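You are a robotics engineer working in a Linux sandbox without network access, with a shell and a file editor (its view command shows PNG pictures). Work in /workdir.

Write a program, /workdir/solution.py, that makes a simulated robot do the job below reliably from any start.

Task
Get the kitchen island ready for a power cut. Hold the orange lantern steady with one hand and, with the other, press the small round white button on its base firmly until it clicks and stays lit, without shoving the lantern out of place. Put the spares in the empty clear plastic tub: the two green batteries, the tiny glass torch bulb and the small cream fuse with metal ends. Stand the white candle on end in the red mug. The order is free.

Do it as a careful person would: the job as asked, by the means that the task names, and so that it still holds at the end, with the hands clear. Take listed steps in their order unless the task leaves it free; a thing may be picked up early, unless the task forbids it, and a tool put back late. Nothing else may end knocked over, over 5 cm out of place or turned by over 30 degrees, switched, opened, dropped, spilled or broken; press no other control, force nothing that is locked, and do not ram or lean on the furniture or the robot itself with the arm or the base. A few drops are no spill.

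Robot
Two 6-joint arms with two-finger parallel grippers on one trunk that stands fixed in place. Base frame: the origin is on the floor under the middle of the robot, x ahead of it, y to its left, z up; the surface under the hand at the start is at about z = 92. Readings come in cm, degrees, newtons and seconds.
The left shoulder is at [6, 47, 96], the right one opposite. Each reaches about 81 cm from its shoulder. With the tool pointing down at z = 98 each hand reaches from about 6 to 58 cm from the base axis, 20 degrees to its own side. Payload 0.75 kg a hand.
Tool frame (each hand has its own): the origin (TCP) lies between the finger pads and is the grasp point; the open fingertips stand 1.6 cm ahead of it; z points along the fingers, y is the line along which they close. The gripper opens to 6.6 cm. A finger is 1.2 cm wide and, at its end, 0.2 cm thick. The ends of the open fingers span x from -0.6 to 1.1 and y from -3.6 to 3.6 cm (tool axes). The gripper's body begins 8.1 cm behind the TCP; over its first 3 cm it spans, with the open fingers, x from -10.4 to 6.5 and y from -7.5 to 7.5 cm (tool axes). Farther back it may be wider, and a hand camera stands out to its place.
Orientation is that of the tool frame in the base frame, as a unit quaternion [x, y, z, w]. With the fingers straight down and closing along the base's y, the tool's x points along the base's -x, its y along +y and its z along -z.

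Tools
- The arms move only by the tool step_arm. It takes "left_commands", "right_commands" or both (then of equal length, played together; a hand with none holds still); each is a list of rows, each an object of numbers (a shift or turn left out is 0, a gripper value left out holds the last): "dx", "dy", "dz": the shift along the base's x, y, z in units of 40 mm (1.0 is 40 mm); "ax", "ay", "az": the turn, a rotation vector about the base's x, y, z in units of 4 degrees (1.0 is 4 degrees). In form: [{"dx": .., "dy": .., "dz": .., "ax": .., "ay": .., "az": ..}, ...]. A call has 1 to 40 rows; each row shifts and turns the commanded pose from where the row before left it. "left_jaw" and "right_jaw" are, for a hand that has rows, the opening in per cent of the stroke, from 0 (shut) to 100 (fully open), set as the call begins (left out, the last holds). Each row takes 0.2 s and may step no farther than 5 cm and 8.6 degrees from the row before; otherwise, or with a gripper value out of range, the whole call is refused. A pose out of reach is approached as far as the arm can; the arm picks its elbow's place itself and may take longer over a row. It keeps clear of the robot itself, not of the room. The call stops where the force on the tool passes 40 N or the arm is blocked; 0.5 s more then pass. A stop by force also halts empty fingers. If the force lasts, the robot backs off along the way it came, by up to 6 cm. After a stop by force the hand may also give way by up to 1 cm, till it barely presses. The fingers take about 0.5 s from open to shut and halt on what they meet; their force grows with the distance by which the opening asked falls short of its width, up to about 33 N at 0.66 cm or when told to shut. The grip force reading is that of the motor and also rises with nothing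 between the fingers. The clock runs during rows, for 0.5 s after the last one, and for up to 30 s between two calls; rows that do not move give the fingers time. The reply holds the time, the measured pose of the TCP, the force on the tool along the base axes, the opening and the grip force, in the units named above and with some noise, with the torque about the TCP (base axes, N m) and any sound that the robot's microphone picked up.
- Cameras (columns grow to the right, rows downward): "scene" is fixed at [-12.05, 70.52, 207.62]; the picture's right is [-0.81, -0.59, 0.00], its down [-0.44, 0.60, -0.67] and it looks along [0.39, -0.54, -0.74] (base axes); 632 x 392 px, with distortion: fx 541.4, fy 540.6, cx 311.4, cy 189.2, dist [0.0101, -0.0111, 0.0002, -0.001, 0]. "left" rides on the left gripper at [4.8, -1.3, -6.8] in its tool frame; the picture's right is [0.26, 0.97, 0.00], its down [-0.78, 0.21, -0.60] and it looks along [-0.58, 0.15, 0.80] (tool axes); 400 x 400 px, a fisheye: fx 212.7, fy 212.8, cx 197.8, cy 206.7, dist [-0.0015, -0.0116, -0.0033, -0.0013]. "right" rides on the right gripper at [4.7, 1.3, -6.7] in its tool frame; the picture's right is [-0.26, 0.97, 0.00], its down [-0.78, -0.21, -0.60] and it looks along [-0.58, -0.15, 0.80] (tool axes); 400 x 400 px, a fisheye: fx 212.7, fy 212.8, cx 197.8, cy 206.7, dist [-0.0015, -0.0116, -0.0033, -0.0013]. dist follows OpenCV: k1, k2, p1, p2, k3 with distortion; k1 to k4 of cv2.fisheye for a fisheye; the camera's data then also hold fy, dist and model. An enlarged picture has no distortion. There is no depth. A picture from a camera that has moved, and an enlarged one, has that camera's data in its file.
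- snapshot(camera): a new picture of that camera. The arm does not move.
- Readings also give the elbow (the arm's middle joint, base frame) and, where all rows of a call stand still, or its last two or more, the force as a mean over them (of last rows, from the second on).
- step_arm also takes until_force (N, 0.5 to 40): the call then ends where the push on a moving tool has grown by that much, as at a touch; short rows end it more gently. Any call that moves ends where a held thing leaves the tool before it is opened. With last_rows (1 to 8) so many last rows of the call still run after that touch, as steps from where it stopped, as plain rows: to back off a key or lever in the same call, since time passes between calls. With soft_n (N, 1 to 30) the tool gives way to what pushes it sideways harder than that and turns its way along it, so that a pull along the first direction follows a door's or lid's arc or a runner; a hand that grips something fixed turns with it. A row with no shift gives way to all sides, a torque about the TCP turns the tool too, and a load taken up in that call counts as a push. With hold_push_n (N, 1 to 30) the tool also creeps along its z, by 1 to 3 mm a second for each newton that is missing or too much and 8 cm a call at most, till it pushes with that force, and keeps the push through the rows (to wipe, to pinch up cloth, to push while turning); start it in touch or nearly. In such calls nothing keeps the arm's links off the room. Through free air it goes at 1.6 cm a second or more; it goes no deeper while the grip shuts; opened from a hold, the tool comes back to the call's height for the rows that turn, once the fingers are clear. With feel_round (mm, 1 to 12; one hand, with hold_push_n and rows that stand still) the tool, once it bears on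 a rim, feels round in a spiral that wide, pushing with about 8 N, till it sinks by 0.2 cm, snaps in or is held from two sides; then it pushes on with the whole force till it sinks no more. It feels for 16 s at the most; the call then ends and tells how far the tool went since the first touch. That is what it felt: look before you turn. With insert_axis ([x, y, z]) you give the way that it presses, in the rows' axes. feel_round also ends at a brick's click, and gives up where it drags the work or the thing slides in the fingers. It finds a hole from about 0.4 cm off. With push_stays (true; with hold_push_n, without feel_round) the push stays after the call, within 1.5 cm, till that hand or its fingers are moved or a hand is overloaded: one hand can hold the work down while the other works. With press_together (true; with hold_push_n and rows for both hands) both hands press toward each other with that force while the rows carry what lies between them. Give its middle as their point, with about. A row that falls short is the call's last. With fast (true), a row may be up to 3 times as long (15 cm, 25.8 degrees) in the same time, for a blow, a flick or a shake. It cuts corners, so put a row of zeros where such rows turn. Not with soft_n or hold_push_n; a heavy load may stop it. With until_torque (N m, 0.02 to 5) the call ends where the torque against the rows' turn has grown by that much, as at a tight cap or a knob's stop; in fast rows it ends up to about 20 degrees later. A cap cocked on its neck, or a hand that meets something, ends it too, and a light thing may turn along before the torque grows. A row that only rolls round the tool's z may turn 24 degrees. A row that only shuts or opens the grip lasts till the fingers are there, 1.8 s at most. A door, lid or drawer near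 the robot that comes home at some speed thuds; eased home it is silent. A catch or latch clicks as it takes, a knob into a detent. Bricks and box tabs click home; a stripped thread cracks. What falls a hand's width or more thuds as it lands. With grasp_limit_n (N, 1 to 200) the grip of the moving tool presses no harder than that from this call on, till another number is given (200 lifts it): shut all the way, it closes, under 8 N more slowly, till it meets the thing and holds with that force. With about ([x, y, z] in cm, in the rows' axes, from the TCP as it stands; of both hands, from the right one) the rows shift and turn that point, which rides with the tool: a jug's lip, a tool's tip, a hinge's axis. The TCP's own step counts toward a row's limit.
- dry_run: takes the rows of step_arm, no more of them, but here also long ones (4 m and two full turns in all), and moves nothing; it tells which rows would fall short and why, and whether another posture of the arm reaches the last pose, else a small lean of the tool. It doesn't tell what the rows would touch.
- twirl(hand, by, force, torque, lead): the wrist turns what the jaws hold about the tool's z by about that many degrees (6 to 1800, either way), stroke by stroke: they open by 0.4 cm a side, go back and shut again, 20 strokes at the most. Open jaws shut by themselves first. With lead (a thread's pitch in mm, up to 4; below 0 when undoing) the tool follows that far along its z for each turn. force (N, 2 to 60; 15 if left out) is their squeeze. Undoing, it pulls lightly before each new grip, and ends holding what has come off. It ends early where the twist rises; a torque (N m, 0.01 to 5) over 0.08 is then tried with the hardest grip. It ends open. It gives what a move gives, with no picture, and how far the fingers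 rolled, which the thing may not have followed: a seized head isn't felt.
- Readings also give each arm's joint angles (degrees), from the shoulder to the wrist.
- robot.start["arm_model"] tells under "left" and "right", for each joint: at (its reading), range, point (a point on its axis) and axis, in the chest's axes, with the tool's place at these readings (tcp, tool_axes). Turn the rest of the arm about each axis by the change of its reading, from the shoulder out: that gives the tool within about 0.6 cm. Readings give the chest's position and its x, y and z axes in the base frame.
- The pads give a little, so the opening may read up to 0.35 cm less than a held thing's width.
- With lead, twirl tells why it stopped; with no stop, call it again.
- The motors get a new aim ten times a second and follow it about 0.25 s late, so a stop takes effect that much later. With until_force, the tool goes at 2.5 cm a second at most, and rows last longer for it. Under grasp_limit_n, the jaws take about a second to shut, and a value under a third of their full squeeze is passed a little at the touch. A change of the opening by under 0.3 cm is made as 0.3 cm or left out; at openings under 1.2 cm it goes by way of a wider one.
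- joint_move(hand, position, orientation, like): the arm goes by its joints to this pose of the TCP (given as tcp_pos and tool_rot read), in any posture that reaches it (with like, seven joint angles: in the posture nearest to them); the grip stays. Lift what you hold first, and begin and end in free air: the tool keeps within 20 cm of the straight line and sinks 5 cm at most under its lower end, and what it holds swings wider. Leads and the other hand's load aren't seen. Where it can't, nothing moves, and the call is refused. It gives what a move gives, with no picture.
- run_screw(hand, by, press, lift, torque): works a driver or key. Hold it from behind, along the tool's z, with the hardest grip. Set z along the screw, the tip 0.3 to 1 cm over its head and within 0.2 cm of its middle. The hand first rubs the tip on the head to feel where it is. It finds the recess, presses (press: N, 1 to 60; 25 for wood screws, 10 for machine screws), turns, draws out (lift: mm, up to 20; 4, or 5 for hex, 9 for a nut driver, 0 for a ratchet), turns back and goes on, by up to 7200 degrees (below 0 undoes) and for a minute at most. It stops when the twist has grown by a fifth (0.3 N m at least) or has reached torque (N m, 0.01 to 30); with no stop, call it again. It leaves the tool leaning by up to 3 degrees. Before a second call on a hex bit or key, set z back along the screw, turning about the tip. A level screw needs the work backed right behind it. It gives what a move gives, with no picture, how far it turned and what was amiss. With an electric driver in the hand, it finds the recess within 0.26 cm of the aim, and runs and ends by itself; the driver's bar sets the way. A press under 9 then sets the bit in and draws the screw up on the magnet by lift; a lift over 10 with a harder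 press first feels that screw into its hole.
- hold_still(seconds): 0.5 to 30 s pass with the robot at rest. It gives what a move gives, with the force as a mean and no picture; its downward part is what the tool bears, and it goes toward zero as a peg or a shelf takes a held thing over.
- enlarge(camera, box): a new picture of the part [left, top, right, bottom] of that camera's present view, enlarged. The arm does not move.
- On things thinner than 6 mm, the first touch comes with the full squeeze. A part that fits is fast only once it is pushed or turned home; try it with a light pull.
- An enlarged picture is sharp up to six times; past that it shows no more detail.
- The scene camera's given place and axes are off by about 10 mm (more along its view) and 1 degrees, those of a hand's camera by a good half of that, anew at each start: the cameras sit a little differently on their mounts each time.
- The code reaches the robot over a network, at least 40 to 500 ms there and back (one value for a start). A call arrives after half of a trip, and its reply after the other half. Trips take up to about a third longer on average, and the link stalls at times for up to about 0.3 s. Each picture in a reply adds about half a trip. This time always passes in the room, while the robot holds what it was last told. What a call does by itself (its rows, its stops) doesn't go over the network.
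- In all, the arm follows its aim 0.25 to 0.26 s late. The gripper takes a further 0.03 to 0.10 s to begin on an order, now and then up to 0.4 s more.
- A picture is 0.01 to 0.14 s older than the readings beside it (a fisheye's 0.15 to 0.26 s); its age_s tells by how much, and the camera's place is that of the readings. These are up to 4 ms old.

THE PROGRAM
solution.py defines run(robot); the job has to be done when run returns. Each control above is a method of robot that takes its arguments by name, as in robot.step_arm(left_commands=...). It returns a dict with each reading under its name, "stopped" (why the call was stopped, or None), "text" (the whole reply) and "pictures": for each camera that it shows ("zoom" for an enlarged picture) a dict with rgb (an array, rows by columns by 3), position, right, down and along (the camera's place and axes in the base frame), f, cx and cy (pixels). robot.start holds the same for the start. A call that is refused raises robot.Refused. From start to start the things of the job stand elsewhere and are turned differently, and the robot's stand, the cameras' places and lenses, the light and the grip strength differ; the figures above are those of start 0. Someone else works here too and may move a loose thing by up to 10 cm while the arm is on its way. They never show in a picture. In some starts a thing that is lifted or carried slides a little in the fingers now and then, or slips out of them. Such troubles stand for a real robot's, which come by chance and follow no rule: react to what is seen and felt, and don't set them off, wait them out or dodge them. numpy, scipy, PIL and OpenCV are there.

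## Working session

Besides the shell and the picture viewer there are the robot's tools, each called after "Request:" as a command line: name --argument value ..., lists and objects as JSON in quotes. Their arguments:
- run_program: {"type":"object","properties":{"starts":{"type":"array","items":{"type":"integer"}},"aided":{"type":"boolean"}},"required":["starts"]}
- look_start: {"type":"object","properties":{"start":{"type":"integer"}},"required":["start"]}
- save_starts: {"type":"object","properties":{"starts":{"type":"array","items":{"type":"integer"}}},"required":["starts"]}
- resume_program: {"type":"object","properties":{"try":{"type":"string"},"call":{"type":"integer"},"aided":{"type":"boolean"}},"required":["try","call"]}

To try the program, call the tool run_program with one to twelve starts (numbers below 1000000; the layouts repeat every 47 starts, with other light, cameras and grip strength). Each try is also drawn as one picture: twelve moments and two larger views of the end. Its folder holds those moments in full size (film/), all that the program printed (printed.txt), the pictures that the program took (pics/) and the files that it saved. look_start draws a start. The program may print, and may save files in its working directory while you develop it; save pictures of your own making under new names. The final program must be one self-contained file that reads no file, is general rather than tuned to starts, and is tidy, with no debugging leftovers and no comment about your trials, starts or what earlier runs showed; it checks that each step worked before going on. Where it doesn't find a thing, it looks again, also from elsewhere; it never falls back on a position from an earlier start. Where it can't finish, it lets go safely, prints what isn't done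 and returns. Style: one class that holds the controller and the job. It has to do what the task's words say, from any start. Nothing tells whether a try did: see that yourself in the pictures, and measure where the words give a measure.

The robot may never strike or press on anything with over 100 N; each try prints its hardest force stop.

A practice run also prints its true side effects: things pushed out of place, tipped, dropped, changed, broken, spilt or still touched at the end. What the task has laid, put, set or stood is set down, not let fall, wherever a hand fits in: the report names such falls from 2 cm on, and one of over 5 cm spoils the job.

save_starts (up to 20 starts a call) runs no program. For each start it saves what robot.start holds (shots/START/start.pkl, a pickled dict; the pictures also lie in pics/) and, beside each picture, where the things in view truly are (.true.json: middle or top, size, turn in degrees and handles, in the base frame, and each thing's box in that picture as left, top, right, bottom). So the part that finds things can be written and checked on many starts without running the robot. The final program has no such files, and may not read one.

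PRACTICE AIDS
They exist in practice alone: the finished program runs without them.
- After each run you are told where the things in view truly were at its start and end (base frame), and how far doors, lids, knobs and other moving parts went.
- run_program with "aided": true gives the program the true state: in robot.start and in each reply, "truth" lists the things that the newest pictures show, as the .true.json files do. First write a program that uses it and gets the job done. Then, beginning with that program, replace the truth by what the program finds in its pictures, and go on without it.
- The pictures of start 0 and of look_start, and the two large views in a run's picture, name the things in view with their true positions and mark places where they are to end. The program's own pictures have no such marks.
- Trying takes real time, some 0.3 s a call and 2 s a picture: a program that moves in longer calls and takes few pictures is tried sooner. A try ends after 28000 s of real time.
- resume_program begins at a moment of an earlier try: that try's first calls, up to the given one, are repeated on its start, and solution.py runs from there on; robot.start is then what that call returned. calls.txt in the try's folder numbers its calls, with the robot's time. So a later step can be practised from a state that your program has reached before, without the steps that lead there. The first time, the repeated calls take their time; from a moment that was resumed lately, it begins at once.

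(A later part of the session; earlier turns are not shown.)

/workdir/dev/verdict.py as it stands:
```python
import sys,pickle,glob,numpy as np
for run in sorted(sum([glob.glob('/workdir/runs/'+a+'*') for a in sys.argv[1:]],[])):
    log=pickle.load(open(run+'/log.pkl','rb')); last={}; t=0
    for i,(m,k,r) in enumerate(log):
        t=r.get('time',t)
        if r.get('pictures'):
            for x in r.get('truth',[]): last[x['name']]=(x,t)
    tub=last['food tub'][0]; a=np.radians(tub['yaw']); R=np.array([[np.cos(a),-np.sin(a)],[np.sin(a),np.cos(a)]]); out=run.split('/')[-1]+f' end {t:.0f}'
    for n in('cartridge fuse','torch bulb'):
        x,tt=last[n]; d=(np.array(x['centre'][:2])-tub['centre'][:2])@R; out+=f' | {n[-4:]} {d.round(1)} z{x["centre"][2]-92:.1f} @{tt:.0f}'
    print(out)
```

Request:
run_program --starts '[196,197,199,202,188,198,201,203,204,205,206,207]' --aided true

```text
start 196: the program ran to its end; ended at 454 s after 252 calls; force stops 0; side effects: none; picture: runs/028_start196/film.png
truly, at the start (base frame, cm): wind-up lantern middle [54.9, -1.0, 105.4], turned 3.0 degrees; lantern switch middle [55.2, -7.3, 96.5], slid to -0.0 (shut 0.0, open 0.4); torch battery middle [49.9, 42.7, 95.0], turned -66.0 degrees; food tub middle [50.8, 26.7, 95.5], turned 107.0 degrees; torch battery middle [64.7, 34.6, 95.0], turned -62.0 degrees; torch bulb middle [41.1, 14.8, 92.6], turned 75.0 degrees; cartridge fuse middle [51.5, 15.4, 92.7], turned 1.0 degrees; household candle middle [49.5, -25.9, 93.0], turned 16.0 degrees; red mug middle [61.8, -34.1, 96.5], turned 53.0 degrees
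truly, at the end (base frame, cm): wind-up lantern middle [54.3, -1.3, 105.4], turned 8.0 degrees; lantern switch middle [55.2, -7.6, 96.5], slid to -0.0 (shut 0.0, open 0.4); torch battery middle [51.7, 25.6, 95.4], turned -88.0 degrees; food tub middle [50.8, 27.3, 95.5], turned 106.0 degrees; torch battery middle [49.3, 29.3, 95.4], turned -130.0 degrees; household candle middle [60.7, -35.7, 100.6], turned -13.0 degrees; red mug middle [61.8, -34.1, 96.5], turned 53.0 degrees
truly, parts that move: lantern switch slides from 0 (shut) to 4 (open) mm: -0 at the start, -0 to 4 on the way, -0 at the end; lantern crank turns from 0 (shut) to 360 (open) degrees: 0 at the start, -0.3 to 0 on the way, -0.3 at the end; island gadget cupboard right drawer slides from 0 (shut) to 300 (open) mm: 0 at the start, 0 to 0 on the way, 0 at the end; island gadget cupboard left drawer slides from 0 (shut) to 300 (open) mm: 0 at the start, 0 to 0 on the way, 0 at the end; island bowl cupboard right drawer slides from 0 (shut) to 300 (open) mm: 0 at the start, 0 to 0 on the way, 0 at the end

start 197: the program ran to its end; ended at 420 s after 230 calls; force stops 0; side effects: none; picture: runs/028_start197/film.png
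truly, at the start (base frame, cm): wind-up lantern middle [57.8, -8.6, 105.4], turned 4.0 degrees; lantern switch middle [58.2, -14.9, 96.5], slid to -0.0 (shut 0.0, open 0.4); torch battery middle [56.4, 30.4, 95.0], turned 172.0 degrees; food tub middle [62.9, 18.5, 95.5], turned -1.0 degrees; torch battery middle [52.5, 42.9, 95.0], turned -72.0 degrees; torch bulb middle [52.1, 25.0, 92.6], turned 25.0 degrees; cartridge fuse middle [42.5, 34.1, 92.7], turned 49.0 degrees; household candle middle [46.7, -6.8, 93.0], turned -177.0 degrees; red mug middle [44.4, -31.7, 96.5], turned -165.0 degrees
truly, at the end (base frame, cm): wind-up lantern middle [57.7, -8.5, 105.4], turned 3.0 degrees; lantern switch middle [58.1, -14.9, 96.5], slid to -0.0 (shut 0.0, open 0.4); torch battery middle [59.7, 20.8, 95.4], turned -179.0 degrees; food tub middle [62.7, 19.0, 95.5], turned -3.0 degrees; torch battery middle [64.0, 21.6, 95.4], turned -122.0 degrees; cartridge fuse middle [64.1, 18.4, 93.1], turned -90.0 degrees; household candle middle [46.0, -31.0, 100.6], turned -145.0 degrees; red mug middle [44.4, -31.7, 96.5], turned -165.0 degrees
truly, parts that move: lantern switch slides from 0 (shut) to 4 (open) mm: -0 at the start, -0 to 3.4 on the way, -0 at the end; island bowl cupboard right drawer slides from 0 (shut) to 300 (open) mm: 0 at the start, 0 to 0 on the way, 0 at the end; lantern crank turns from 0 (shut) to 360 (open) degrees: 0 at the start, 0 to 0.1 on the way, 0.1 at the end; island gadget cupboard right drawer slides from 0 (shut) to 300 (open) mm: 0 at the start, 0 to 0 on the way, 0 at the end

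start 199: the program ran to its end; ended at 401 s after 246 calls; force stops 0; side effects: none; picture: runs/028_start199/film.png
truly, at the start (base frame, cm): wind-up lantern middle [55.1, -4.6, 105.4], turned -174.0 degrees; lantern switch middle [54.4, 1.7, 96.5], slid to -0.0 (shut 0.0, open 0.4); torch battery middle [39.6, 40.2, 95.0], turned 127.0 degrees; food tub middle [57.6, 27.0, 95.5], turned -3.0 degrees; torch battery middle [48.9, 49.4, 95.0], turned -168.0 degrees; torch bulb middle [47.4, 8.7, 92.6], turned -69.0 degrees; cartridge fuse middle [46.5, 27.9, 92.7], turned 27.0 degrees; household candle middle [40.2, -9.3, 93.0], turned -12.0 degrees; red mug middle [54.4, -29.3, 96.5], turned 108.0 degrees; lantern crank middle [46.3, -5.6, 95.5], turned to 0.0 degrees (shut 0.0, open 360.0); island gadget cupboard right drawer middle [51.8, -46.6, 76.8], slid to 0.0 (shut 0.0, open 30.0)
truly, at the end (base frame, cm): wind-up lantern middle [56.3, -4.5, 105.4], turned -174.0 degrees; lantern switch middle [55.6, 1.8, 96.5], slid to -0.0 (shut 0.0, open 0.4); torch battery middle [56.9, 23.8, 95.4], turned 95.0 degrees; food tub middle [57.6, 26.5, 95.5], turned -2.0 degrees; torch battery middle [57.5, 27.8, 95.4], turned 156.0 degrees; torch bulb middle [61.4, 29.6, 93.0], turned -49.0 degrees; cartridge fuse middle [60.8, 24.1, 93.1], turned 30.0 degrees; household candle middle [55.1, -31.8, 100.6], turned -8.0 degrees; red mug middle [54.4, -29.3, 96.5], turned 108.0 degrees
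truly, parts that move: lantern switch slides from 0 (shut) to 4 (open) mm: -0 at the start, -0 to 4 on the way, -0 at the end; lantern crank turns from 0 (shut) to 360 (open) degrees: 0 at the start, 0 to 0.1 on the way, 0.1 at the end; island gadget cupboard right drawer slides from 0 (shut) to 300 (open) mm: 0 at the start, 0 to 0 on the way, 0 at the end; island gadget cupboard left drawer slides from 0 (shut) to 300 (open) mm: 0 at the start, 0 to 0 on the way, 0 at the end; island bowl cupboard right drawer slides from 0 (shut) to 300 (open) mm: 0 at the start, 0 to 0 on the way, 0 at the end

start 202: the program ran to its end; ended at 573 s after 292 calls; force stops 0; side effects: none; picture: runs/028_start202/film.png
truly, at the start (base frame, cm): wind-up lantern middle [58.0, -26.7, 105.4], turned 176.0 degrees; lantern switch middle [58.5, -20.4, 96.5], slid to -0.0 (shut 0.0, open 0.4); torch battery middle [49.9, 19.1, 95.0], turned 27.0 degrees; food tub middle [46.5, -9.9, 95.5], turned -105.0 degrees; torch battery middle [46.4, 26.1, 95.0], turned -146.0 degrees; torch bulb middle [38.8, 0.4, 92.6], turned 2.0 degrees; cartridge fuse middle [44.9, 10.8, 92.7], turned -89.0 degrees; household candle middle [35.1, -44.7, 93.0], turned 150.0 degrees; red mug middle [51.9, -56.6, 96.5], turned -94.0 degrees; sugar cane stick middle [59.2, 38.0, 93.4], turned -176.0 degrees; sugar cane stick middle [62.8, 38.0, 93.4], turned -4.0 degrees; juice glass middle [65.0, 60.0, 96.8], turned 90.0 degrees
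truly, at the end (base frame, cm): wind-up lantern middle [58.7, -27.0, 105.4], turned 176.0 degrees; lantern switch middle [59.1, -20.6, 96.5], slid to -0.0 (shut 0.0, open 0.4); torch battery middle [51.2, -0.7, 95.4], turned -24.0 degrees; food tub middle [49.0, -0.5, 95.5], turned -108.0 degrees; torch battery middle [47.2, 1.1, 95.4], turned -138.0 degrees; cartridge fuse middle [49.4, -4.3, 93.1], turned 91.0 degrees; household candle middle [52.7, -55.0, 100.6], turned -139.0 degrees; red mug middle [51.9, -56.6, 96.5], turned -94.0 degrees; lantern crank middle [49.8, -26.4, 95.5], turned to -0.0 degrees (shut 0.0, open 360.0); sugar cane stick middle [59.2, 38.0, 93.4], turned -176.0 degrees; juice glass middle [62.0, -38.0, 96.8], turned 90.0 degrees
truly, parts that move: lantern switch slides from 0 (shut) to 4 (open) mm: -0 at the start, -0 to 4 on the way, -0 at the end; lantern crank turns from 0 (shut) to 360 (open) degrees: 0 at the start, 0 to 0 on the way, -0 at the end; island bowl cupboard left drawer slides from 0 (shut) to 300 (open) mm: 0 at the start, 0 to 0 on the way, 0 at the end; cane mill crank turns from 0 (shut) to 360 (open) degrees: -0 at the start, -0 to -0 on the way, -0 at the end; island bowl cupboard right drawer slides from 0 (shut) to 300 (open) mm: 0 at the start, 0 to 0 on the way, 0 at the end; island gadget cupboard left drawer slides from 0 (shut) to 300 (open) mm: 0 at the start, 0 to 0 on the way, 0 at the end; island gadget cupboard right drawer slides from 0 (shut) to 300 (open) mm: 0 at the start, 0 to 0 on the way, 0 at the end; citrus press lever turns from 0 (shut) to 80 (open) degrees: -0 at the start, -0 to -0 on the way, -0 at the end

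start 188: the program ran to its end; ended at 595 s after 322 calls; force stops 0; side effects: none; picture: runs/028_start188/film.png
truly, at the start (base frame, cm): wind-up lantern middle [50.4, -5.7, 105.4], turned 166.0 degrees; lantern switch middle [52.0, 0.5, 96.5], slid to -0.0 (shut 0.0, open 0.4); torch battery middle [40.3, 36.5, 95.0], turned -170.0 degrees; food tub middle [48.6, 16.7, 95.5], turned -78.0 degrees; torch battery middle [50.4, 39.7, 95.0], turned 106.0 degrees; torch bulb middle [44.0, 27.0, 92.6], turned -65.0 degrees; cartridge fuse middle [33.8, 26.2, 92.7], turned 15.0 degrees; household candle middle [34.2, -14.4, 93.0], turned -152.0 degrees; red mug middle [41.3, -32.7, 96.5], turned -53.0 degrees; lantern crank middle [41.8, -3.5, 95.5], turned to 0.0 degrees (shut 0.0, open 360.0); island gadget cupboard right drawer middle [46.8, -51.7, 76.8], slid to 0.0 (shut 0.0, open 30.0); coconut piece middle [63.7, 19.3, 93.1], turned 96.0 degrees; juice glass middle [63.0, 5.0, 96.8], turned 90.0 degrees; fried plantain piece middle [67.6, -38.4, 93.9], turned 90.0 degrees; coconut piece middle [63.7, 24.7, 93.1], turned 105.0 degrees
truly, at the end (base frame, cm): wind-up lantern middle [50.7, -6.0, 105.4], turned 165.0 degrees; lantern switch middle [52.3, 0.1, 96.5], slid to -0.0 (shut 0.0, open 0.4); torch battery middle [47.4, 18.8, 95.4], turned -168.0 degrees; food tub middle [48.6, 16.7, 95.5], turned -78.0 degrees; torch battery middle [47.2, 14.5, 95.4], turned 98.0 degrees; torch bulb middle [50.1, 19.6, 92.9], turned 24.0 degrees; cartridge fuse middle [50.9, 14.9, 93.1], turned 160.0 degrees; household candle middle [40.4, -30.9, 100.6], turned -143.0 degrees; red mug middle [41.3, -32.7, 96.5], turned -53.0 degrees
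truly, parts that move: lantern switch slides from 0 (shut) to 4 (open) mm: -0 at the start, -0 to 4 on the way, -0 at the end; lantern crank turns from 0 (shut) to 360 (open) degrees: 0 at the start, -0.1 to 0 on the way, -0.1 at the end; island gadget cupboard right drawer slides from 0 (shut) to 300 (open) mm: 0 at the start, 0 to 0 on the way, 0 at the end; island gadget cupboard left drawer slides from 0 (shut) to 300 (open) mm: 0 at the start, 0 to 0 on the way, 0 at the end; island bowl cupboard right drawer slides from 0 (shut) to 300 (open) mm: 0 at the start, 0 to 0 on the way, 0 at the end; citrus press lever turns from 0 (shut) to 80 (open) degrees: -0 at the start, -0 to -0 on the way, -0 at the end

start 198: the program ran to its end; ended at 406 s after 236 calls; force stops 0; side effects: none; picture: runs/028_start198/film.png
truly, at the start (base frame, cm): wind-up lantern middle [50.5, -12.4, 105.4], turned -44.0 degrees; lantern switch middle [46.1, -17.0, 96.5], slid to -0.0 (shut 0.0, open 0.4); torch battery middle [37.8, 12.8, 95.0], turned -16.0 degrees; food tub middle [54.1, 6.0, 95.5], turned -24.0 degrees; torch battery middle [58.7, 25.6, 95.0], turned 49.0 degrees; torch bulb middle [40.1, 0.0, 92.6], turned -32.0 degrees; cartridge fuse middle [36.1, 6.2, 92.7], turned 3.0 degrees; household candle middle [39.0, -17.7, 93.0], turned -4.0 degrees; red mug middle [50.7, -40.6, 96.5], turned -53.0 degrees; sugar cane stick middle [64.2, 43.0, 93.4], turned -176.0 degrees
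truly, at the end (base frame, cm): wind-up lantern middle [50.8, -12.3, 105.4], turned -47.0 degrees; lantern switch middle [46.2, -16.7, 96.5], slid to -0.0 (shut 0.0, open 0.4); torch battery middle [51.8, 8.5, 95.4], turned -65.0 degrees; food tub middle [53.9, 6.1, 95.5], turned -24.0 degrees; torch battery middle [55.6, 4.2, 95.4], turned 25.0 degrees; torch bulb middle [53.0, 4.2, 92.9], turned -177.0 degrees; cartridge fuse middle [55.9, 7.3, 93.1], turned 67.0 degrees; household candle middle [50.1, -39.2, 100.6], turned -135.0 degrees; red mug middle [50.7, -40.6, 96.5], turned -53.0 degrees
truly, parts that move: lantern switch slides from 0 (shut) to 4 (open) mm: -0 at the start, -0 to 4 on the way, -0 at the end; island bowl cupboard left drawer slides from 0 (shut) to 300 (open) mm: 0 at the start, 0 to 0 on the way, 0 at the end; cane mill crank turns from 0 (shut) to 360 (open) degrees: -0 at the start, -0 to -0 on the way, -0 at the end; island bowl cupboard right drawer slides from 0 (shut) to 300 (open) mm: 0 at the start, 0 to 0 on the way, 0 at the end; lantern crank turns from 0 (shut) to 360 (open) degrees: 0 at the start, 0 to 0 on the way, -0 at the end; island gadget cupboard left drawer slides from 0 (shut) to 300 (open) mm: 0 at the start, 0 to 0 on the way, 0 at the end

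start 201: the program ran to its end; ended at 489 s after 257 calls; force stops 0; side effects: none; picture: runs/028_start201/film.png
truly, at the start (base frame, cm): wind-up lantern middle [49.5, -10.9, 105.4], turned -70.0 degrees; lantern switch middle [43.5, -13.0, 96.5], slid to -0.0 (shut 0.0, open 0.4); torch battery middle [37.6, 32.5, 95.0], turned -79.0 degrees; food tub middle [51.7, 20.5, 95.5], turned -87.0 degrees; torch battery middle [42.8, 38.4, 95.0], turned -156.0 degrees; torch bulb middle [34.9, 4.7, 92.6], turned 41.0 degrees; cartridge fuse middle [33.2, 24.8, 92.7], turned 88.0 degrees; household candle middle [33.9, -15.1, 93.0], turned -14.0 degrees; red mug middle [41.0, -34.0, 96.5], turned -57.0 degrees; lantern crank middle [52.5, -19.3, 95.5], turned to 0.0 degrees (shut 0.0, open 360.0); island gadget cupboard right drawer middle [46.8, -51.7, 76.8], slid to 0.0 (shut 0.0, open 30.0); coconut piece middle [63.7, 19.3, 93.1], turned 96.0 degrees; coconut piece middle [63.7, 24.7, 93.1], turned 105.0 degrees; juice glass middle [63.0, 5.0, 96.8], turned 90.0 degrees; fried plantain piece middle [67.6, -38.4, 93.9], turned 90.0 degrees; juice glass middle [62.0, 40.0, 96.8], turned 90.0 degrees
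truly, at the end (base frame, cm): wind-up lantern middle [49.6, -10.7, 105.4], turned -68.0 degrees; lantern switch middle [43.7, -13.1, 96.5], slid to -0.0 (shut 0.0, open 0.4); torch battery middle [49.2, 21.6, 95.4], turned -91.0 degrees; food tub middle [51.7, 20.4, 95.5], turned -87.0 degrees; torch battery middle [52.1, 18.1, 95.4], turned -96.0 degrees; household candle middle [41.8, -32.6, 100.6], turned -140.0 degrees; red mug middle [41.0, -34.0, 96.5], turned -57.0 degrees; sugar cane stick middle [59.2, 58.0, 93.4], turned -176.0 degrees; juice glass middle [62.0, 40.0, 96.8], turned 90.0 degrees
truly, parts that move: lantern switch slides from 0 (shut) to 4 (open) mm: -0 at the start, -0 to 4 on the way, -0 at the end; lantern crank turns from 0 (shut) to 360 (open) degrees: 0 at the start, -0.1 to 0 on the way, -0.1 at the end; island gadget cupboard right drawer slides from 0 (shut) to 300 (open) mm: 0 at the start, 0 to 0 on the way, 0 at the end; island bowl cupboard right drawer slides from 0 (shut) to 300 (open) mm: 0 at the start, 0 to 0 on the way, 0 at the end; island gadget cupboard left drawer slides from 0 (shut) to 300 (open) mm: 0 at the start, 0 to 0 on the way, 0 at the end

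start 203: the program ran to its end; ended at 394 s after 234 calls; force stops 0; side effects: none; picture: runs/028_start203/film.png
truly, at the start (base frame, cm): wind-up lantern middle [52.7, -5.7, 105.4], turned -114.0 degrees; lantern switch middle [46.9, -3.2, 96.5], slid to -0.0 (shut 0.0, open 0.4); torch battery middle [67.7, 26.6, 95.0], turned 74.0 degrees; food tub middle [64.8, 16.3, 95.5], turned -100.0 degrees; torch battery middle [59.2, 41.0, 95.0], turned -150.0 degrees; torch bulb middle [53.9, 8.5, 92.6], turned -176.0 degrees; cartridge fuse middle [49.2, 31.3, 92.7], turned 22.0 degrees; household candle middle [51.7, -23.7, 93.0], turned -178.0 degrees; red mug middle [64.2, -35.3, 96.5], turned -133.0 degrees; lantern crank middle [49.1, -13.9, 95.5], turned to 0.0 degrees (shut 0.0, open 360.0)
truly, at the end (base frame, cm): wind-up lantern middle [52.7, -5.7, 105.4], turned -114.0 degrees; lantern switch middle [46.9, -3.1, 96.5], slid to -0.0 (shut 0.0, open 0.4); torch battery middle [61.3, 16.5, 95.4], turned 106.0 degrees; food tub middle [64.8, 16.3, 95.5], turned -100.0 degrees; torch battery middle [65.7, 15.0, 95.4], turned -139.0 degrees; cartridge fuse middle [66.5, 18.0, 93.1], turned 80.0 degrees; household candle middle [66.2, -33.9, 100.6], turned -129.0 degrees; red mug middle [64.2, -35.3, 96.5], turned -133.0 degrees
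truly, parts that move: lantern switch slides from 0 (shut) to 4 (open) mm: -0 at the start, -0 to 4 on the way, -0 at the end; lantern crank turns from 0 (shut) to 360 (open) degrees: 0 at the start, 0 to 0 on the way, -0 at the end; island bowl cupboard right drawer slides from 0 (shut) to 300 (open) mm: 0 at the start, 0 to 0 on the way, 0 at the end; island gadget cupboard right drawer slides from 0 (shut) to 300 (open) mm: 0 at the start, 0 to 0 on the way, 0 at the end; island gadget cupboard left drawer slides from 0 (shut) to 300 (open) mm: 0 at the start, 0 to 0 on the way, 0 at the end

start 204: the program ran to its end; ended at 570 s after 316 calls; force stops 0; side effects: none; picture: runs/028_start204/film.png
truly, at the start (base frame, cm): wind-up lantern middle [53.0, -19.8, 105.4], turned 109.0 degrees; lantern switch middle [59.0, -17.7, 96.5], slid to -0.0 (shut 0.0, open 0.4); torch battery middle [39.4, 24.9, 95.0], turned 71.0 degrees; food tub middle [57.6, 6.1, 95.5], turned 88.0 degrees; torch battery middle [48.1, 11.6, 95.0], turned 90.0 degrees; torch bulb middle [46.9, -8.8, 92.6], turned -136.0 degrees; cartridge fuse middle [46.1, 2.2, 92.7], turned -55.0 degrees; household candle middle [37.9, -23.4, 93.0], turned 176.0 degrees; red mug middle [54.1, -37.4, 96.5], turned -177.0 degrees; lantern crank middle [50.2, -11.4, 95.5], turned to 0.0 degrees (shut 0.0, open 360.0); sugar cane stick middle [64.2, 43.0, 93.4], turned -175.0 degrees
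truly, at the end (base frame, cm): wind-up lantern middle [52.7, -20.0, 105.4], turned 110.0 degrees; lantern switch middle [58.6, -17.9, 96.5], slid to -0.0 (shut 0.0, open 0.4); torch battery middle [58.6, 5.8, 95.4], turned 51.0 degrees; food tub middle [57.6, 6.1, 95.5], turned 88.0 degrees; torch battery middle [55.1, 7.8, 95.4], turned 48.0 degrees; cartridge fuse middle [58.3, 2.2, 93.1], turned -108.0 degrees; household candle middle [56.1, -37.2, 100.6], turned -110.0 degrees; red mug middle [54.1, -37.4, 96.5], turned -177.0 degrees
truly, parts that move: lantern switch slides from 0 (shut) to 4 (open) mm: -0 at the start, -0 to 4 on the way, -0 at the end; lantern crank turns from 0 (shut) to 360 (open) degrees: 0 at the start, 0 to 0 on the way, 0 at the end; island bowl cupboard left drawer slides from 0 (shut) to 300 (open) mm: 0 at the start, 0 to 0 on the way, 0 at the end; island bowl cupboard right drawer slides from 0 (shut) to 300 (open) mm: 0 at the start, 0 to 0 on the way, 0 at the end; island gadget cupboard left drawer slides from 0 (shut) to 300 (open) mm: 0 at the start, 0 to 0 on the way, 0 at the end

start 205: the program ran to its end; ended at 503 s after 274 calls; force stops 0; side effects: none; picture: runs/028_start205/film.png
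truly, at the start (base frame, cm): wind-up lantern middle [46.1, -19.3, 105.4], turned 122.0 degrees; lantern switch middle [51.5, -15.9, 96.5], slid to -0.0 (shut 0.0, open 0.4); torch battery middle [43.9, 20.1, 95.0], turned 172.0 degrees; food tub middle [52.7, 1.4, 95.5], turned 90.0 degrees; torch battery middle [36.5, 14.6, 95.0], turned -147.0 degrees; torch bulb middle [32.3, -2.2, 92.6], turned -68.0 degrees; cartridge fuse middle [39.5, 4.1, 92.7], turned -174.0 degrees; household candle middle [39.0, -39.7, 93.0], turned -178.0 degrees; red mug middle [51.2, -38.2, 96.5], turned 111.0 degrees; lantern crank middle [41.4, -11.8, 95.5], turned to 0.0 degrees (shut 0.0, open 360.0); sugar cane stick middle [59.2, 38.0, 93.4], turned -176.0 degrees; juice glass middle [63.0, -15.0, 96.8], turned 90.0 degrees; sugar cane stick middle [62.8, 38.0, 93.4], turned -4.0 degrees; juice glass middle [65.0, 60.0, 96.8], turned 90.0 degrees; juice glass middle [62.0, -38.0, 96.8], turned 90.0 degrees
truly, at the end (base frame, cm): wind-up lantern middle [45.8, -19.8, 105.4], turned 124.0 degrees; lantern switch middle [51.0, -16.2, 96.5], slid to -0.0 (shut 0.0, open 0.4); torch battery middle [54.8, -0.7, 95.4], turned -111.0 degrees; food tub middle [52.4, 1.2, 95.5], turned 90.0 degrees; torch battery middle [50.4, 2.1, 95.4], turned 179.0 degrees; cartridge fuse middle [50.1, -1.3, 93.1], turned -126.0 degrees; household candle middle [51.7, -40.0, 100.6], turned -126.0 degrees; red mug middle [51.2, -38.2, 96.5], turned 111.0 degrees; sugar cane stick middle [59.2, 38.0, 93.4], turned -176.0 degrees; juice glass middle [62.0, -38.0, 96.8], turned 90.0 degrees; lantern crank middle [40.8, -12.4, 95.5], turned to -0.1 degrees (shut 0.0, open 360.0)
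truly, parts that move: lantern switch slides from 0 (shut) to 4 (open) mm: -0 at the start, -0 to 4 on the way, -0 at the end; lantern crank turns from 0 (shut) to 360 (open) degrees: 0 at the start, -0.1 to 0 on the way, -0.1 at the end; island bowl cupboard left drawer slides from 0 (shut) to 300 (open) mm: 0 at the start, 0 to 0 on the way, 0 at the end; cane mill crank turns from 0 (shut) to 360 (open) degrees: -0 at the start, -0 to -0 on the way, -0 at the end; island bowl cupboard right drawer slides from 0 (shut) to 300 (open) mm: 0 at the start, 0 to 0 on the way, 0 at the end; island gadget cupboard left drawer slides from 0 (shut) to 300 (open) mm: 0 at the start, 0 to 0 on the way, 0 at the end

start 206: the program ran to its end; ended at 463 s after 238 calls; force stops 0; side effects: none; picture: runs/028_start206/film.png
truly, at the start (base frame, cm): wind-up lantern middle [55.2, -17.1, 105.4], turned -110.0 degrees; lantern switch middle [49.2, -14.9, 96.5], slid to -0.0 (shut 0.0, open 0.4); torch battery middle [43.8, 28.9, 95.0], turned 62.0 degrees; food tub middle [56.5, 10.2, 95.5], turned -80.0 degrees; torch battery middle [48.6, 21.5, 95.0], turned -150.0 degrees; torch bulb middle [37.6, -7.4, 92.6], turned 53.0 degrees; cartridge fuse middle [37.1, 20.6, 92.7], turned -131.0 degrees; household candle middle [50.9, -32.8, 93.1], turned -75.0 degrees; red mug middle [52.8, -46.4, 96.5], turned 40.0 degrees; sugar cane stick middle [64.2, 43.0, 93.4], turned -176.0 degrees
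truly, at the end (base frame, cm): wind-up lantern middle [55.2, -17.1, 105.4], turned -111.0 degrees; lantern switch middle [49.2, -14.8, 96.5], slid to -0.0 (shut 0.0, open 0.4); torch battery middle [59.8, 11.0, 95.4], turned 0.0 degrees; food tub middle [56.5, 10.2, 95.5], turned -80.0 degrees; torch battery middle [55.6, 10.4, 95.4], turned 143.0 degrees; household candle middle [51.9, -48.0, 100.6], turned 26.0 degrees; red mug middle [52.8, -46.4, 96.5], turned 40.0 degrees; lantern crank middle [52.0, -25.4, 95.5], turned to 0.1 degrees (shut 0.0, open 360.0)
truly, parts that move: lantern switch slides from 0 (shut) to 4 (open) mm: -0 at the start, -0 to 4 on the way, -0 at the end; lantern crank turns from 0 (shut) to 360 (open) degrees: 0.1 at the start, 0.1 to 0.1 on the way, 0.1 at the end; island bowl cupboard left drawer slides from 0 (shut) to 300 (open) mm: 0 at the start, 0 to 0 on the way, 0 at the end; cane mill crank turns from 0 (shut) to 360 (open) degrees: -0 at the start, -0 to -0 on the way, -0 at the end; island bowl cupboard right drawer slides from 0 (shut) to 300 (open) mm: 0 at the start, 0 to 0 on the way, 0 at the end; island gadget cupboard left drawer slides from 0 (shut) to 300 (open) mm: 0 at the start, 0 to 0 on the way, 0 at the end; island gadget cupboard right drawer slides from 0 (shut) to 300 (open) mm: 0 at the start, 0 to 0 on the way, 0 at the end; citrus press lever turns from 0 (shut) to 80 (open) degrees: -0 at the start, -0 to -0 on the way, -0 at the end

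start 207: the program ran to its end; ended at 626 s after 342 calls; force stops 1, the hardest at 40 N; side effects: none; picture: runs/028_start207/film.png
truly, at the start (base frame, cm): wind-up lantern middle [54.1, -10.4, 105.4], turned 58.0 degrees; lantern switch middle [59.5, -13.7, 96.5], slid to -0.0 (shut 0.0, open 0.4); torch battery middle [48.1, 27.5, 95.0], turned -143.0 degrees; food tub middle [53.7, 7.3, 95.5], turned 81.0 degrees; torch battery middle [57.8, 18.6, 95.0], turned 18.0 degrees; torch bulb middle [43.3, -11.4, 92.6], turned 27.0 degrees; cartridge fuse middle [44.7, 10.3, 92.7], turned -177.0 degrees; household candle middle [37.9, -33.0, 93.0], turned 176.0 degrees; red mug middle [54.9, -26.8, 96.5], turned -103.0 degrees; sugar cane stick middle [64.2, 43.0, 93.4], turned -175.0 degrees; lantern crank middle [58.8, -2.8, 95.5], turned to 0.0 degrees (shut 0.0, open 360.0)
truly, at the end (base frame, cm): wind-up lantern middle [54.1, -9.9, 105.4], turned 63.0 degrees; lantern switch middle [59.8, -12.8, 96.5], slid to -0.0 (shut 0.0, open 0.4); torch battery middle [56.8, 8.4, 95.4], turned 178.0 degrees; food tub middle [54.1, 7.8, 95.5], turned 82.0 degrees; torch battery middle [51.5, 10.2, 95.4], turned 18.0 degrees; cartridge fuse middle [54.3, 6.4, 93.1], turned -112.0 degrees; household candle middle [54.9, -24.5, 100.6], turned -95.0 degrees; red mug middle [54.9, -26.8, 96.5], turned -103.0 degrees
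truly, parts that move: lantern switch slides from 0 (shut) to 4 (open) mm: -0 at the start, -0 to 4 on the way, -0 at the end; lantern crank turns from 0 (shut) to 360 (open) degrees: 0 at the start, 0 to 0.6 on the way, 0.5 at the end; island bowl cupboard left drawer slides from 0 (shut) to 300 (open) mm: 0 at the start, 0 to 0 on the way, 0 at the end; cane mill crank turns from 0 (shut) to 360 (open) degrees: -0 at the start, -0 to -0 on the way, -0 at the end; island bowl cupboard right drawer slides from 0 (shut) to 300 (open) mm: 0 at the start, 0 to 0 on the way, 0 at the end; island gadget cupboard left drawer slides from 0 (shut) to 300 (open) mm: 0 at the start, 0 to 0 on the way, 0 at the end; island gadget cupboard right drawer slides from 0 (shut) to 300 (open) mm: 0 at the start, 0 to 0 on the way, 0 at the end
```

```bash
cd /workdir && python3 dev/verdict.py 028 2>&1 | tail -40; for r in runs/028_*; do echo == $r; cat $r/printed.txt | tail -5; done
```

```text
028_start188 end 594 | fuse [2.2 1.9] z1.1 @594 | bulb [-2.5  2.1] z0.9 @594
028_start196 end 454 | fuse [-0.5 -3.7] z1.1 @382 | bulb [ 3.3 -2.9] z1.0 @382
028_start197 end 419 | fuse [ 1.4 -0.5] z1.1 @419 | bulb [ 1.9 -3.6] z1.0 @269
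028_start198 end 406 | fuse [1.3 1.9] z1.1 @406 | bulb [-0.  -2.1] z0.9 @406
028_start199 end 401 | fuse [ 3.3 -2.3] z1.1 @401 | bulb [3.7 3.2] z1.0 @401
028_start201 end 488 | fuse [-1.6  2.4] z1.1 @418 | bulb [3.9 3.7] z1.0 @418
028_start202 end 572 | fuse [3.5 1.6] z1.1 @572 | bulb [-4.2 -1.6] z1.0 @452
028_start203 end 394 | fuse [-2.   1.4] z1.1 @394 | bulb [3.9 2.9] z0.9 @344
028_start204 end 570 | fuse [-3.9 -0.8] z1.1 @570 | bulb [ 2.7 -3.8] z1.0 @529
028_start205 end 503 | fuse [-2.5  2.3] z1.1 @503 | bulb [ 0.8 -1.9] z1.0 @470
028_start206 end 462 | fuse [2.4 2.5] z1.1 @397 | bulb [ 2.6 -1.9] z1.0 @397
028_start207 end 626 | fuse [-1.4 -0.4] z1.1 @626 | bulb [-2.7  3.3] z1.0 @618
== runs/028_start188
== runs/028_start196
== runs/028_start197
== runs/028_start198
== runs/028_start199
== runs/028_start201
== runs/028_start202
== runs/028_start203
== runs/028_start204
== runs/028_start205
== runs/028_start206
== runs/028_start207
```

```bash
cd /workdir && cat src/30_things.py src/35_find.py
```

```text
# ------------------------------------------------------------------ things

# Each kind of thing as cylinders (from, to, radius) in its own frame, whose origin is on the worktop.
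SHAPES = {
    "lantern": [((0, 0, 0), (0, 0, 11.2), 6.0), ((0, 0, 19.4), (0, 0, 20.6), 5.4), ((0, 0, 11), (0, 0, 21.3), 4.4),
                ((0, 0, 21), (0, 0, 22.1), 2.2), ((-4.6, 0, BAR), (4.6, 0, BAR), 0.55),
                ((-4.1, 0, 21), (-4.1, 0, BAR), 0.55), ((4.1, 0, 21), (4.1, 0, BAR), 0.55),
                ((7, 0, 2), (7, 0, 8.5), 0.9), ((7.4, 0, 2.6), (10.9, 0, 2.6), 1.05)],
    "mug": [((0, 0, 0), (0, 0, 9), 3.9), ((5.6, 0, 1.5), (5.6, 0, 8.2), 2.2)],
    "tub": [((0, 0, 0), (0, 0, TUB_HEIGHT), TUB_STRAIGHT + TUB_CORNER)],
    "battery": [((0, 0, 0), (0, 0, 6), 1.7)],
    "lying battery": [((-3, 0, 1.7), (3, 0, 1.7), 1.7)],
    "fuse": [((-2.5, 0, 0.7), (2.5, 0, 0.7), 0.7)],
    "bulb": [((-1.4, 0, 0.6), (1.4, 0, 0.6), 0.6)],
    "candle": [((-8, 0, 1.05), (8, 0, 1.05), 1.05)],
    "standing candle": [((0, 0, 0), (0, 0, 17.5), 1.5)],
}

# How each kind is gripped: its width, the opening on the way to it and the force.
GRIPS = {"lantern": (1.0, 3.8, 200), "battery": (3.4, 5.6, 200), "lying battery": (3.4, 5.2, 200),
         "fuse": (1.4, 2.8, 20), "bulb": (1.1, 2.5, 7), "candle": (2.1, 3.6, 200)}

SMALL, TALL = ("fuse", "bulb"), ("lantern", "mug", "tub", "battery")


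def make_thing(kind, centre, yaw=0.0, score=0.0):
    """A thing is home once it is where the job wants it. Its credit is how many poor close views are overlooked."""
    return SimpleNamespace(kind=kind, centre=np.array(centre, float), yaw=float(yaw), score=score, home=False, credit=0)


def worktop_before(arm):
    """The part of the worktop that an arm reaches easily, as a target for setting things down."""
    return make_thing("worktop", arm.shoulder)


def on(thing, points):
    """Points of a thing's own frame, in the base frame."""
    return thing.centre + np.asarray(points, float) @ about(2, thing.yaw).T


def tub_walls(tub):
    def distance(p):
        x, y, z = np.moveaxis((p - tub.centre) @ about(2, tub.yaw), -1, 0)
        side = box_distance(np.abs(x) - TUB_STRAIGHT, np.abs(y) - TUB_STRAIGHT) - TUB_CORNER + 0.05 * (TUB_HEIGHT - z)
        return box_distance(np.abs(side) - 0.15, z - TUB_HEIGHT)
    return distance


def thing_solids(thing):
    if thing.kind == "tub":
        return [tub_walls(thing)]
    return [cylinder(*on(thing, [start, end]), radius) for start, end, radius in SHAPES[thing.kind]]


def thing_spheres(kind):
    """Centres, in its own frame, and radii of spheres that fill a kind of thing."""
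    centres, radii = [], []
    for start, end, radius in SHAPES[kind]:
        start, end = np.array([start, end], float)
        inset = unit(end - start) * min(0.6 * radius, length(end - start) / 2)
        count = int(length(end - start) / radius / 1.5) + 1 + (length(end - start) > 2 * radius)
        centres += list(np.linspace(start + inset, end - inset, count))
        radii += [radius] * count
    return np.array(centres), np.array(radii)


def room_for(kind, origins, facings, solids):
    """The gap that a kind of thing leaves to some solids at each of some poses."""
    centres, radii = thing_spheres(kind)
    return clearance(origins[..., None, :] + centres @ np.swapaxes(facings, -1, -2), radii, solids)


def back_of_worktop(edge):
    """Where glasses and dishes stand, and the tall machines behind them, as one solid."""
    def distance(p):
        before, height = edge + FREE_DEPTH - p[..., 0], p[..., 2] - TOP
        return np.minimum(box_distance(before, height - 10), box_distance(before + 14, height - 45))
    return distance


def grasps(kind, random, count, lifting=True):
    """Random grasps in a thing's own frame: the TCPs, the tool's orientations and what each costs.

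    A lantern that is not to be lifted may also be held by either upright of its handle.
    """
    def drawn(limit):
        return random.uniform(-limit, limit, count)

    tools = DOWN @ about(2, 180 * random.integers(0, 2, count))
    if kind == "battery":
        tools, heights = about(2, drawn(180)) @ about(1, drawn(55)) @ tools, 5.0 + drawn(0.4)
        points, depths = heights[:, None] * UP, np.full(count, 1.0)
        costs = 1.5 * np.abs(tools[:, 2, 0]) + 2 * (heights - 4.6) ** 2
    elif kind == "lantern":
        tools = about(0, drawn(100)) @ about(1, drawn(75)) @ tools
        over_weight = 0.8 - 0.85 * tools[:, 0, 2]       # the crank's side is heavier, and the pads bear near their tips
        points = np.c_[over_weight, np.zeros(count), np.full(count, BAR)]
        side = random.integers(-1, 2, count) * (not lifting)
        points = np.where(side[:, None], np.c_[4.1 * side, np.zeros(count), BAR - 2.6 + drawn(0.3)], points)
        tools = about(1, 90 * side) @ tools
        depths, costs = np.full(count, 1.3), 1.5 * np.abs(tools[:, 2, 1]) + 1.5 * np.abs(side)
    else:
        radius, daring = SHAPES[kind][0][2], np.abs(drawn(1))
        askew = daring * drawn(32) * (kind in SMALL)        # the fingers turn a small thing square as they shut
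        tools = about(2, askew) @ about(0, daring * drawn(36)) @ about(1, drawn(56)) @ tools
        points = np.c_[(kind == "candle") * (4.5 + drawn(1.2)), np.zeros(count), np.full(count, radius)]
        lean, roll = np.abs(tools[:, 2, :2]).T
        depths = np.minimum((radius - 0.1 - (radius + 0.3) * roll - TIP_HALF_WIDTH * lean) / -tools[:, 2, 2], 1.2)
        costs = lean + 4 * roll + 60 * roll ** 2 + (askew / 9) ** 2
    return points + depths[:, None] * tools[..., 2] - tools @ TIP, tools, costs


def presses(lantern, random, count):
    """Random poses of a shut hand with its tip on the button: the TCPs, the orientations and what each costs."""
    inward = heading(lantern.yaw + 90)
    tools = frame(inward + random.normal(0, 0.7, (count, 3)), random.normal(size=(count, 3)))
    push = inward @ tools
    tip_first = (push[:, 2] > 0.15 + np.abs(push[:, :2]) @ [0.36, 0.43]) & (tools[:, 2, 2] < 0)
    costs = 5 * (1 - push[:, 2]) + 6 * np.maximum(-push[:, 0], 0)
    return on(lantern, BUTTON) - touch_points(tools, inward), tools, np.where(tip_first, costs, np.inf)


def touch_points(tools, way):
    """From the TCP to where a shut hand first touches what it moves toward."""
    leading = TIP + [TIP_HALF_WIDTH, 0.15, 0] * np.clip(2 * way @ tools, -1, 1)
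    return np.einsum("...ij,...j", tools, leading)


# ---------------------------------------------------------- finding things

def ramp(value, low, high):
    return np.clip((value - low) / (high - low), 0, 1)


# How much a pixel has of each colour, from its log brightness, red/green and green/blue.
COLOURS = {
    "orange": lambda level, red, yellow: ramp(red, 0.22, 0.48) * ramp(yellow, 0.02, 0.25) * ramp(level, -1.9, -1.3),
    "red": lambda level, red, yellow: ramp(red, 0.15, 0.55) * ramp(yellow - 0.2 * red, 0.12, -0.08),
    "green": lambda level, red, yellow: ramp(red, -0.12, -0.4),
    "black": lambda level, red, yellow: ramp(level, -0.6, -1.5) * ramp(np.hypot(red, yellow), 0.7, 0.3),
    "brass": lambda level, red, yellow: (ramp(yellow - 0.4 * level, 0.15, 0.6)
                                         * ramp(red, 0.65, 0.45) * ramp(red, -0.25, -0.05)),
    "cream": lambda level, red, yellow: ramp(yellow, 0.0, 0.16) * ramp(level, -0.35, -0.05) * ramp(red, 0.35, 0.2),
    "white": lambda level, red, yellow: 3 * ramp(level, -0.15, 0.7) * ramp(np.hypot(red, yellow), 0.35, 0.2),
    "pale": lambda level, red, yellow: ramp(red, 0.45, 0.22) * ramp(level, -1.5, -1.0),
    "wax": lambda level, red, yellow: ramp(red, 0.4, 0.2) * ramp(level, -1.1, -0.6) * ramp(yellow, -0.06, 0.0),
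    "wood": lambda level, red, yellow: (ramp(red, 0.08, 0.22) * ramp(red, 0.55, 0.4)
                                        * ramp(yellow, 0.1, 0.27) * ramp(level, -1.3, -0.9)),
    "haze": lambda level, red, yellow: (2.5 * ramp(red + yellow, 0.08, -0.17)
                                        * ramp(np.hypot(red, yellow), 0.4, 0.25) * ramp(level, -0.9, -0.6)),
}

# How each kind looks, as cylinders (colour, weight, from, to, radius) in its own frame.
LOOKS = {
    "lantern": [("orange", 3, (0, 0, 19.4), (0, 0, 20.4), 5.3), ("orange", 3, (0, 0, 0.2), (0, 0, 10.6), 5.95),
                ("black", 1, (-3, 0, BAR), (3, 0, BAR), 0.5), ("black", 0.5, (-4.1, 0, 21), (-4.1, 0, 25.4), 0.5),
                ("black", 0.5, (4.1, 0, 21), (4.1, 0, 25.4), 0.5), ("wood", 0.7, (8.1, 0, 2.6), (10.9, 0, 2.6), 1.0),
                ("pale", 0.3, (7.2, 0, 3.6), (7.2, 0, 8), 0.5), ("pale", 0.7, (0, -6, 4.5), BUTTON, 0.95)],
    "mug": [("red", 4, (0, 0, 0.3), (0, 0, 9), 3.85), ("red", 0.5, (4.4, 0, 7.5), (6.8, 0, 7.5), 0.55),
            ("red", 0.5, (7.2, 0, 3), (7.2, 0, 7), 0.5)],
    "tub": [("haze", 1, (0, 0, 0.3), (0, 0, TUB_HEIGHT), TUB_CORNER - 0.15)],
    "battery": [("green", 3, (0, 0, 0), (0, 0, 5.9), 1.68), ("pale", 0.5, (0, 0, 5.9), (0, 0, 6.1), 0.45)],
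    "lying battery": [("green", 1, (-2.95, 0, 1.7), (2.95, 0, 1.7), 1.68)],
    "fuse": [("brass", 1, (1.4, 0, 0.7), (2.5, 0, 0.7), 0.68), ("brass", 1, (-2.5, 0, 0.7), (-1.4, 0, 0.7), 0.68),
             ("cream", 1.5, (-1.4, 0, 0.7), (1.4, 0, 0.7), 0.7)],
    "bulb": [("brass", 1.5, (-1.4, 0, 0.45), (-0.2, 0, 0.45), 0.46), ("white", 1, (0, 0, 0.6), (1.15, 0, 0.6), 0.52)],
    "candle": [("white", 3, (-8, 0, 1.05), (8, 0, 1.05), 1.03), ("white", 1, (-8, 0, 1.05), (-6.5, 0, 1.05), 1.03),
               ("white", 1, (6.5, 0, 1.05), (8, 0, 1.05), 1.03)],
    "standing candle": [("wax", 1, (0, 0, 6.5), (0, 0, 9.5), 1.03)],
}
LOOKS["button"] = LOOKS["lantern"][-1:]

# The least likeness that counts as a find.
ENOUGH = {"lantern": 0.35, "mug": 0.28, "tub": 0.44, "battery": 0.33, "lying battery": 0.4, "fuse": 0.33,
          "bulb": 0.46, "candle": 0.55, "standing candle": 0.25, "button": 0.45}


def colour_map(view, colour):
    """Per pixel: how much it has of a colour, and whether it shows the room."""
    if colour not in view.cues:
        view.cues[colour] = np.dstack([COLOURS[colour](*np.moveaxis(tones(view), -1, 0)), view.seen]).astype(np.float32)
    return view.cues[colour]


def silhouette(start, end, radius, eyes, straight):
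    """Points on a cylinder's outline as each eye sees it, the ways out of it there, and their shares of it.

    With straight, the cylinder is widened to a box with round corners.
    """
    axis, middle, size = unit(end - start), (start + end) / 2, length(end - start)
    along = ((eyes - middle) @ axis)[:, None, None]
    aside = (eyes - middle)[:, None] - along * axis
    front = unit(aside)
    side = np.cross(axis, front)
    half = np.arccos(np.minimum((radius + straight) / length(aside)[..., None], 1))
    arc = np.linspace(-1, 1, 25 if straight else 13)[1::2, None]
    count = int(np.clip(size / radius, 2, 6))
    pieces = []
    for sign in (-1, 1):
        faces = sign * along > size / 2
        span = np.where(faces, np.pi - half, half)
        angle = np.pi * faces + span * arc
        spokes = np.cos(angle) * front + np.sin(angle) * side
        pieces.append((sign * size / 2 * axis, spokes,
                       np.cross(axis, spokes) * (radius + straight) * 2 * span / len(arc)))
        spokes = np.repeat(np.cos(half) * front + sign * np.sin(half) * side, count, axis=1)
        pieces.append((np.linspace(-size / 2, size / 2, 2 * count + 1)[1::2, None] * axis, spokes,
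                       np.broadcast_to(axis * size / count * (half > 0), spokes.shape)))
    offsets = np.hstack([shift + radius * spokes + straight * np.clip(2 * spokes, -1, 1)
                         for shift, spokes, _ in pieces])
    across = np.cross(np.hstack([piece[2] for piece in pieces]), unit(middle + offsets - eyes[:, None]))
    shares = length(across)
    return (middle + offsets, unit(across) * np.sign(np.sum(across * offsets, axis=-1, keepdims=True)),
            shares / (shares.sum(1, keepdims=True) + 1e-9))


def contrast(view, part, origins, facings, slack, straight=0.0):
    """For poses of a part: its colour's contrast across its outline, and how much of that the view shows."""
    colour, _, start, end, radius = part
    eyes = np.einsum("ni,nij->nj", view.position - origins, facings)
    points, outward, shares = silhouette(np.array(start, float), np.array(end, float), radius, eyes, straight)
    pixel = length(eyes - start)[:, None, None] / view.focal[0]
    step = np.minimum(np.maximum(slack, 1.5 * pixel), 0.8 * (radius + straight))
    inner, outer = (sample(colour_map(view, colour), project(view, origins[:, None] + ends @ facings.swapaxes(1, 2)))
                    for ends in (points - step * outward, points + np.maximum(step, slack) * outward))
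    shown = shares * inner[..., 1] * outer[..., 1] * np.minimum(0.3 * (radius + straight) / pixel[..., 0], 1)
    return np.sum(shown * np.clip(inner[..., 0] - outer[..., 0], -1, 1), axis=1), shown.sum(1)


def likeness(kind, views, origins, facings, slack):
    """How well a kind of thing at some poses fits the views, from 0 to 1."""
    score = 0
    for part in LOOKS[kind]:
        fits, shown = np.array([contrast(view, part, origins, facings, slack, TUB_STRAIGHT * (kind == "tub"))
                                for view in views]).swapaxes(0, 1)
        trust = 0.3 + np.clip(fits / (shown + 0.05), 0, 1)
        score += part[1] * np.sum(trust * fits, axis=0) / np.maximum(np.sum(trust * shown, axis=0), 0.5)
    return score / sum(part[1] for part in LOOKS[kind])


def agreement(thing, views):
    """How well a thing's main part fits the view that it fits worst."""
    fits, shown = np.hstack([contrast(view, LOOKS[thing.kind][0], thing.centre[None], about(2, [thing.yaw]), 0.3)
                             for view in views])
    return np.min((fits + 0.1) / (shown + 0.15))


def size_of(kind):
    """The radius of a kind's main part, and how far its parts stand out from its middle."""
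    if kind == "tub":
        return TUB_STRAIGHT, TUB_STRAIGHT + TUB_CORNER
    return LOOKS[kind][0][4], max(length(np.array(end[:2], float)) for part in LOOKS[kind] for end in part[2:4]) + 0.5


def climb(score, spread, slack, finest, random):
    """Finds the small change that scores best, by drawing changes round the best ones so far."""
    change = np.zeros(len(spread))
    for share in (1, 0.75, 0.55, 0.4, 0.3, 0.2):
        changes = change + share * np.array(spread) * random.normal(size=(150, len(spread)))
        scores = score(changes, max(share * slack, finest))
        weights = np.exp(50 * (scores - scores.max()))
        change = weights @ changes / weights.sum()
    return change, float(score(change[None], 1.5 * finest)[0])


def settle(thing, views, spread, random, free_height=False, both_ends=True):
    """The thing at the pose nearby that fits the views best. The candle moves lengthwise only if both ends show."""
    kind, (radius, extent) = thing.kind, size_of(thing.kind)
    middle = on(thing, LOOKS[kind][0][2:4]).mean(0)
    views = [view for view in views if unit(middle - view.position) @ view.axes[:, 2] > 0.3]
    if not views:
        return make_thing(kind, thing.centre, thing.yaw)
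    turns = kind not in ("battery", "standing candle", "button")
    spreads = spread * np.array([3 * both_ends if kind == "candle" else 1, 1, free_height, turns * 57 / extent])

    def scores(changes, slack):
        origins, facings = on(thing, changes[:, :3]), about(2, thing.yaw + changes[:, 3])
        return likeness(kind, views, origins, facings, slack) - 0.01 * changes[:, 2] ** 2

    change, score = climb(scores, spreads, 0.6 * spread, min(0.2 * radius, 0.3), random)
    return make_thing(kind, on(thing, change[:3]), wrap(thing.yaw + change[3]), score)


def likeliest(kind, views, low, high, free, random):
    """The best fit of a kind of thing in a part of the worktop, or None; free tells which spots to try."""
    colour, _, start, end, _ = LOOKS[kind][0]
    radius, extent = size_of(kind)
    cell, core = min(0.7 * radius, 1.2), (np.array(start) + end) / 2
    spots = plane_grid(low, ((high - low) / cell).astype(int) + 1, core[2], cell)
    values = np.array([sample(colour_map(view, colour), project(view, spots)) for view in views])
    amount = np.sum(values[..., 0] * values[..., 1], axis=0) / (values[..., 1].sum(0) + 0.5)
    strength = (blur(amount, 0.4 * radius / cell) - 0.8 * blur(amount, 2 * radius / cell))[free(spots)]
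    yaws = np.linspace(0, 360, int(np.clip(4 * extent / cell, 1, 24)), endpoint=False)
    cores = spots[free(spots)][np.argsort(-strength)[:int(2500 * cell ** -1.5 / len(yaws))]]

    def turned(cores, yaws, slack):
        origins, yaws = (cores[:, None] - about(2, yaws) @ core).reshape(-1, 3), np.tile(yaws, len(cores))
        return origins, yaws, likeness(kind, views, origins, about(2, yaws), slack)

    found = []
    origins, yaws, scores = turned(cores, yaws, 0.8 * cell) if len(cores) else (None, None, np.zeros(1))
    while len(found) < 6 and scores.max() > 0.1:
        best = scores.argmax()
        thing = settle(make_thing(kind, origins[best], yaws[best]), views, 0.7 * cell, random)
        scores[length(origins - origins[best]) < 1.5 * radius + 0.3 * extent] = 0
        rivals = turned(on(thing, [core]), thing.yaw + np.arange(0, 360, 7.5), 0.5 * cell)
        best = rivals[2].argmax()
        found += [thing, settle(make_thing(kind, rivals[0][best], rivals[1][best]), views, 0.3 * cell, random)]
    within = [thing for thing in found if np.all(np.abs(thing.centre[:2] - (low + high) / 2) < (high - low) / 2 + 1.5)]
    return max(within, key=lambda thing: thing.score, default=None)


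def facing_evidence(lantern, views):
    """How surely the views show the lantern's crank and button on this side rather than the opposite one."""
    facings, evidence = about(2, lantern.yaw + np.array([0, 180])), np.zeros(2)
    for part in LOOKS["lantern"][-3:]:
        for view in views:
            fits, shown = contrast(view, part, np.array([lantern.centre] * 2), facings, 0.35)
            outward = facings @ unit(np.multiply(part[3], [1, 1, 0]))
            toward = unit(view.position - lantern.centre - facings @ part[3]) * outward
            evidence += part[1] * (fits - 0.35 * shown) * ramp(toward.sum(1), 0.1, 0.3)
    return evidence[0] - evidence[1]


def hiding(view, things):
    """A view in which what some things cover counts as unseen."""
    seen = view.seen.copy()
    for thing in things:
        for start, end, radius in SHAPES[thing.kind]:
            ends = on(thing, [start, end])
            rims = np.vstack([ring(tip, ends[1] - ends[0], radius + 0.2) for tip in ends])
            if (unit(rims - view.position) @ view.axes[:, 2]).min() > 0:
                paint(seen, project(view, rims), 0)
    return SimpleNamespace(**{**vars(view), "seen": seen, "cues": {"tones": tones(view)}})


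def wick_contrast(view, tip, outward):
    """How clearly a view shows a short, thin line that stands out from a candle's end."""
    across = unit(np.cross(outward, tip - view.position))
    along, aside = np.arange(-0.8, 2.4, 0.04)[:, None, None], np.linspace(-0.45, 0.45, 31)[:, None]
    tone = sample(tones(view), project(view, tip + along * outward + aside * across)) * [1, 2, 3]
    tone = cv2.blur(tone, (1, 7))
    left, right = tone[:, 3:-3] - tone[:, :-6], tone[:, 3:-3] - tone[:, 6:]
    ridge = np.maximum(length(left + right) - length(left - right), 0)
    return max(np.max(ridge[first:first + 8].min(0) - ridge[first + 28:first + 42].mean(0)) for first in range(8, 36))
```

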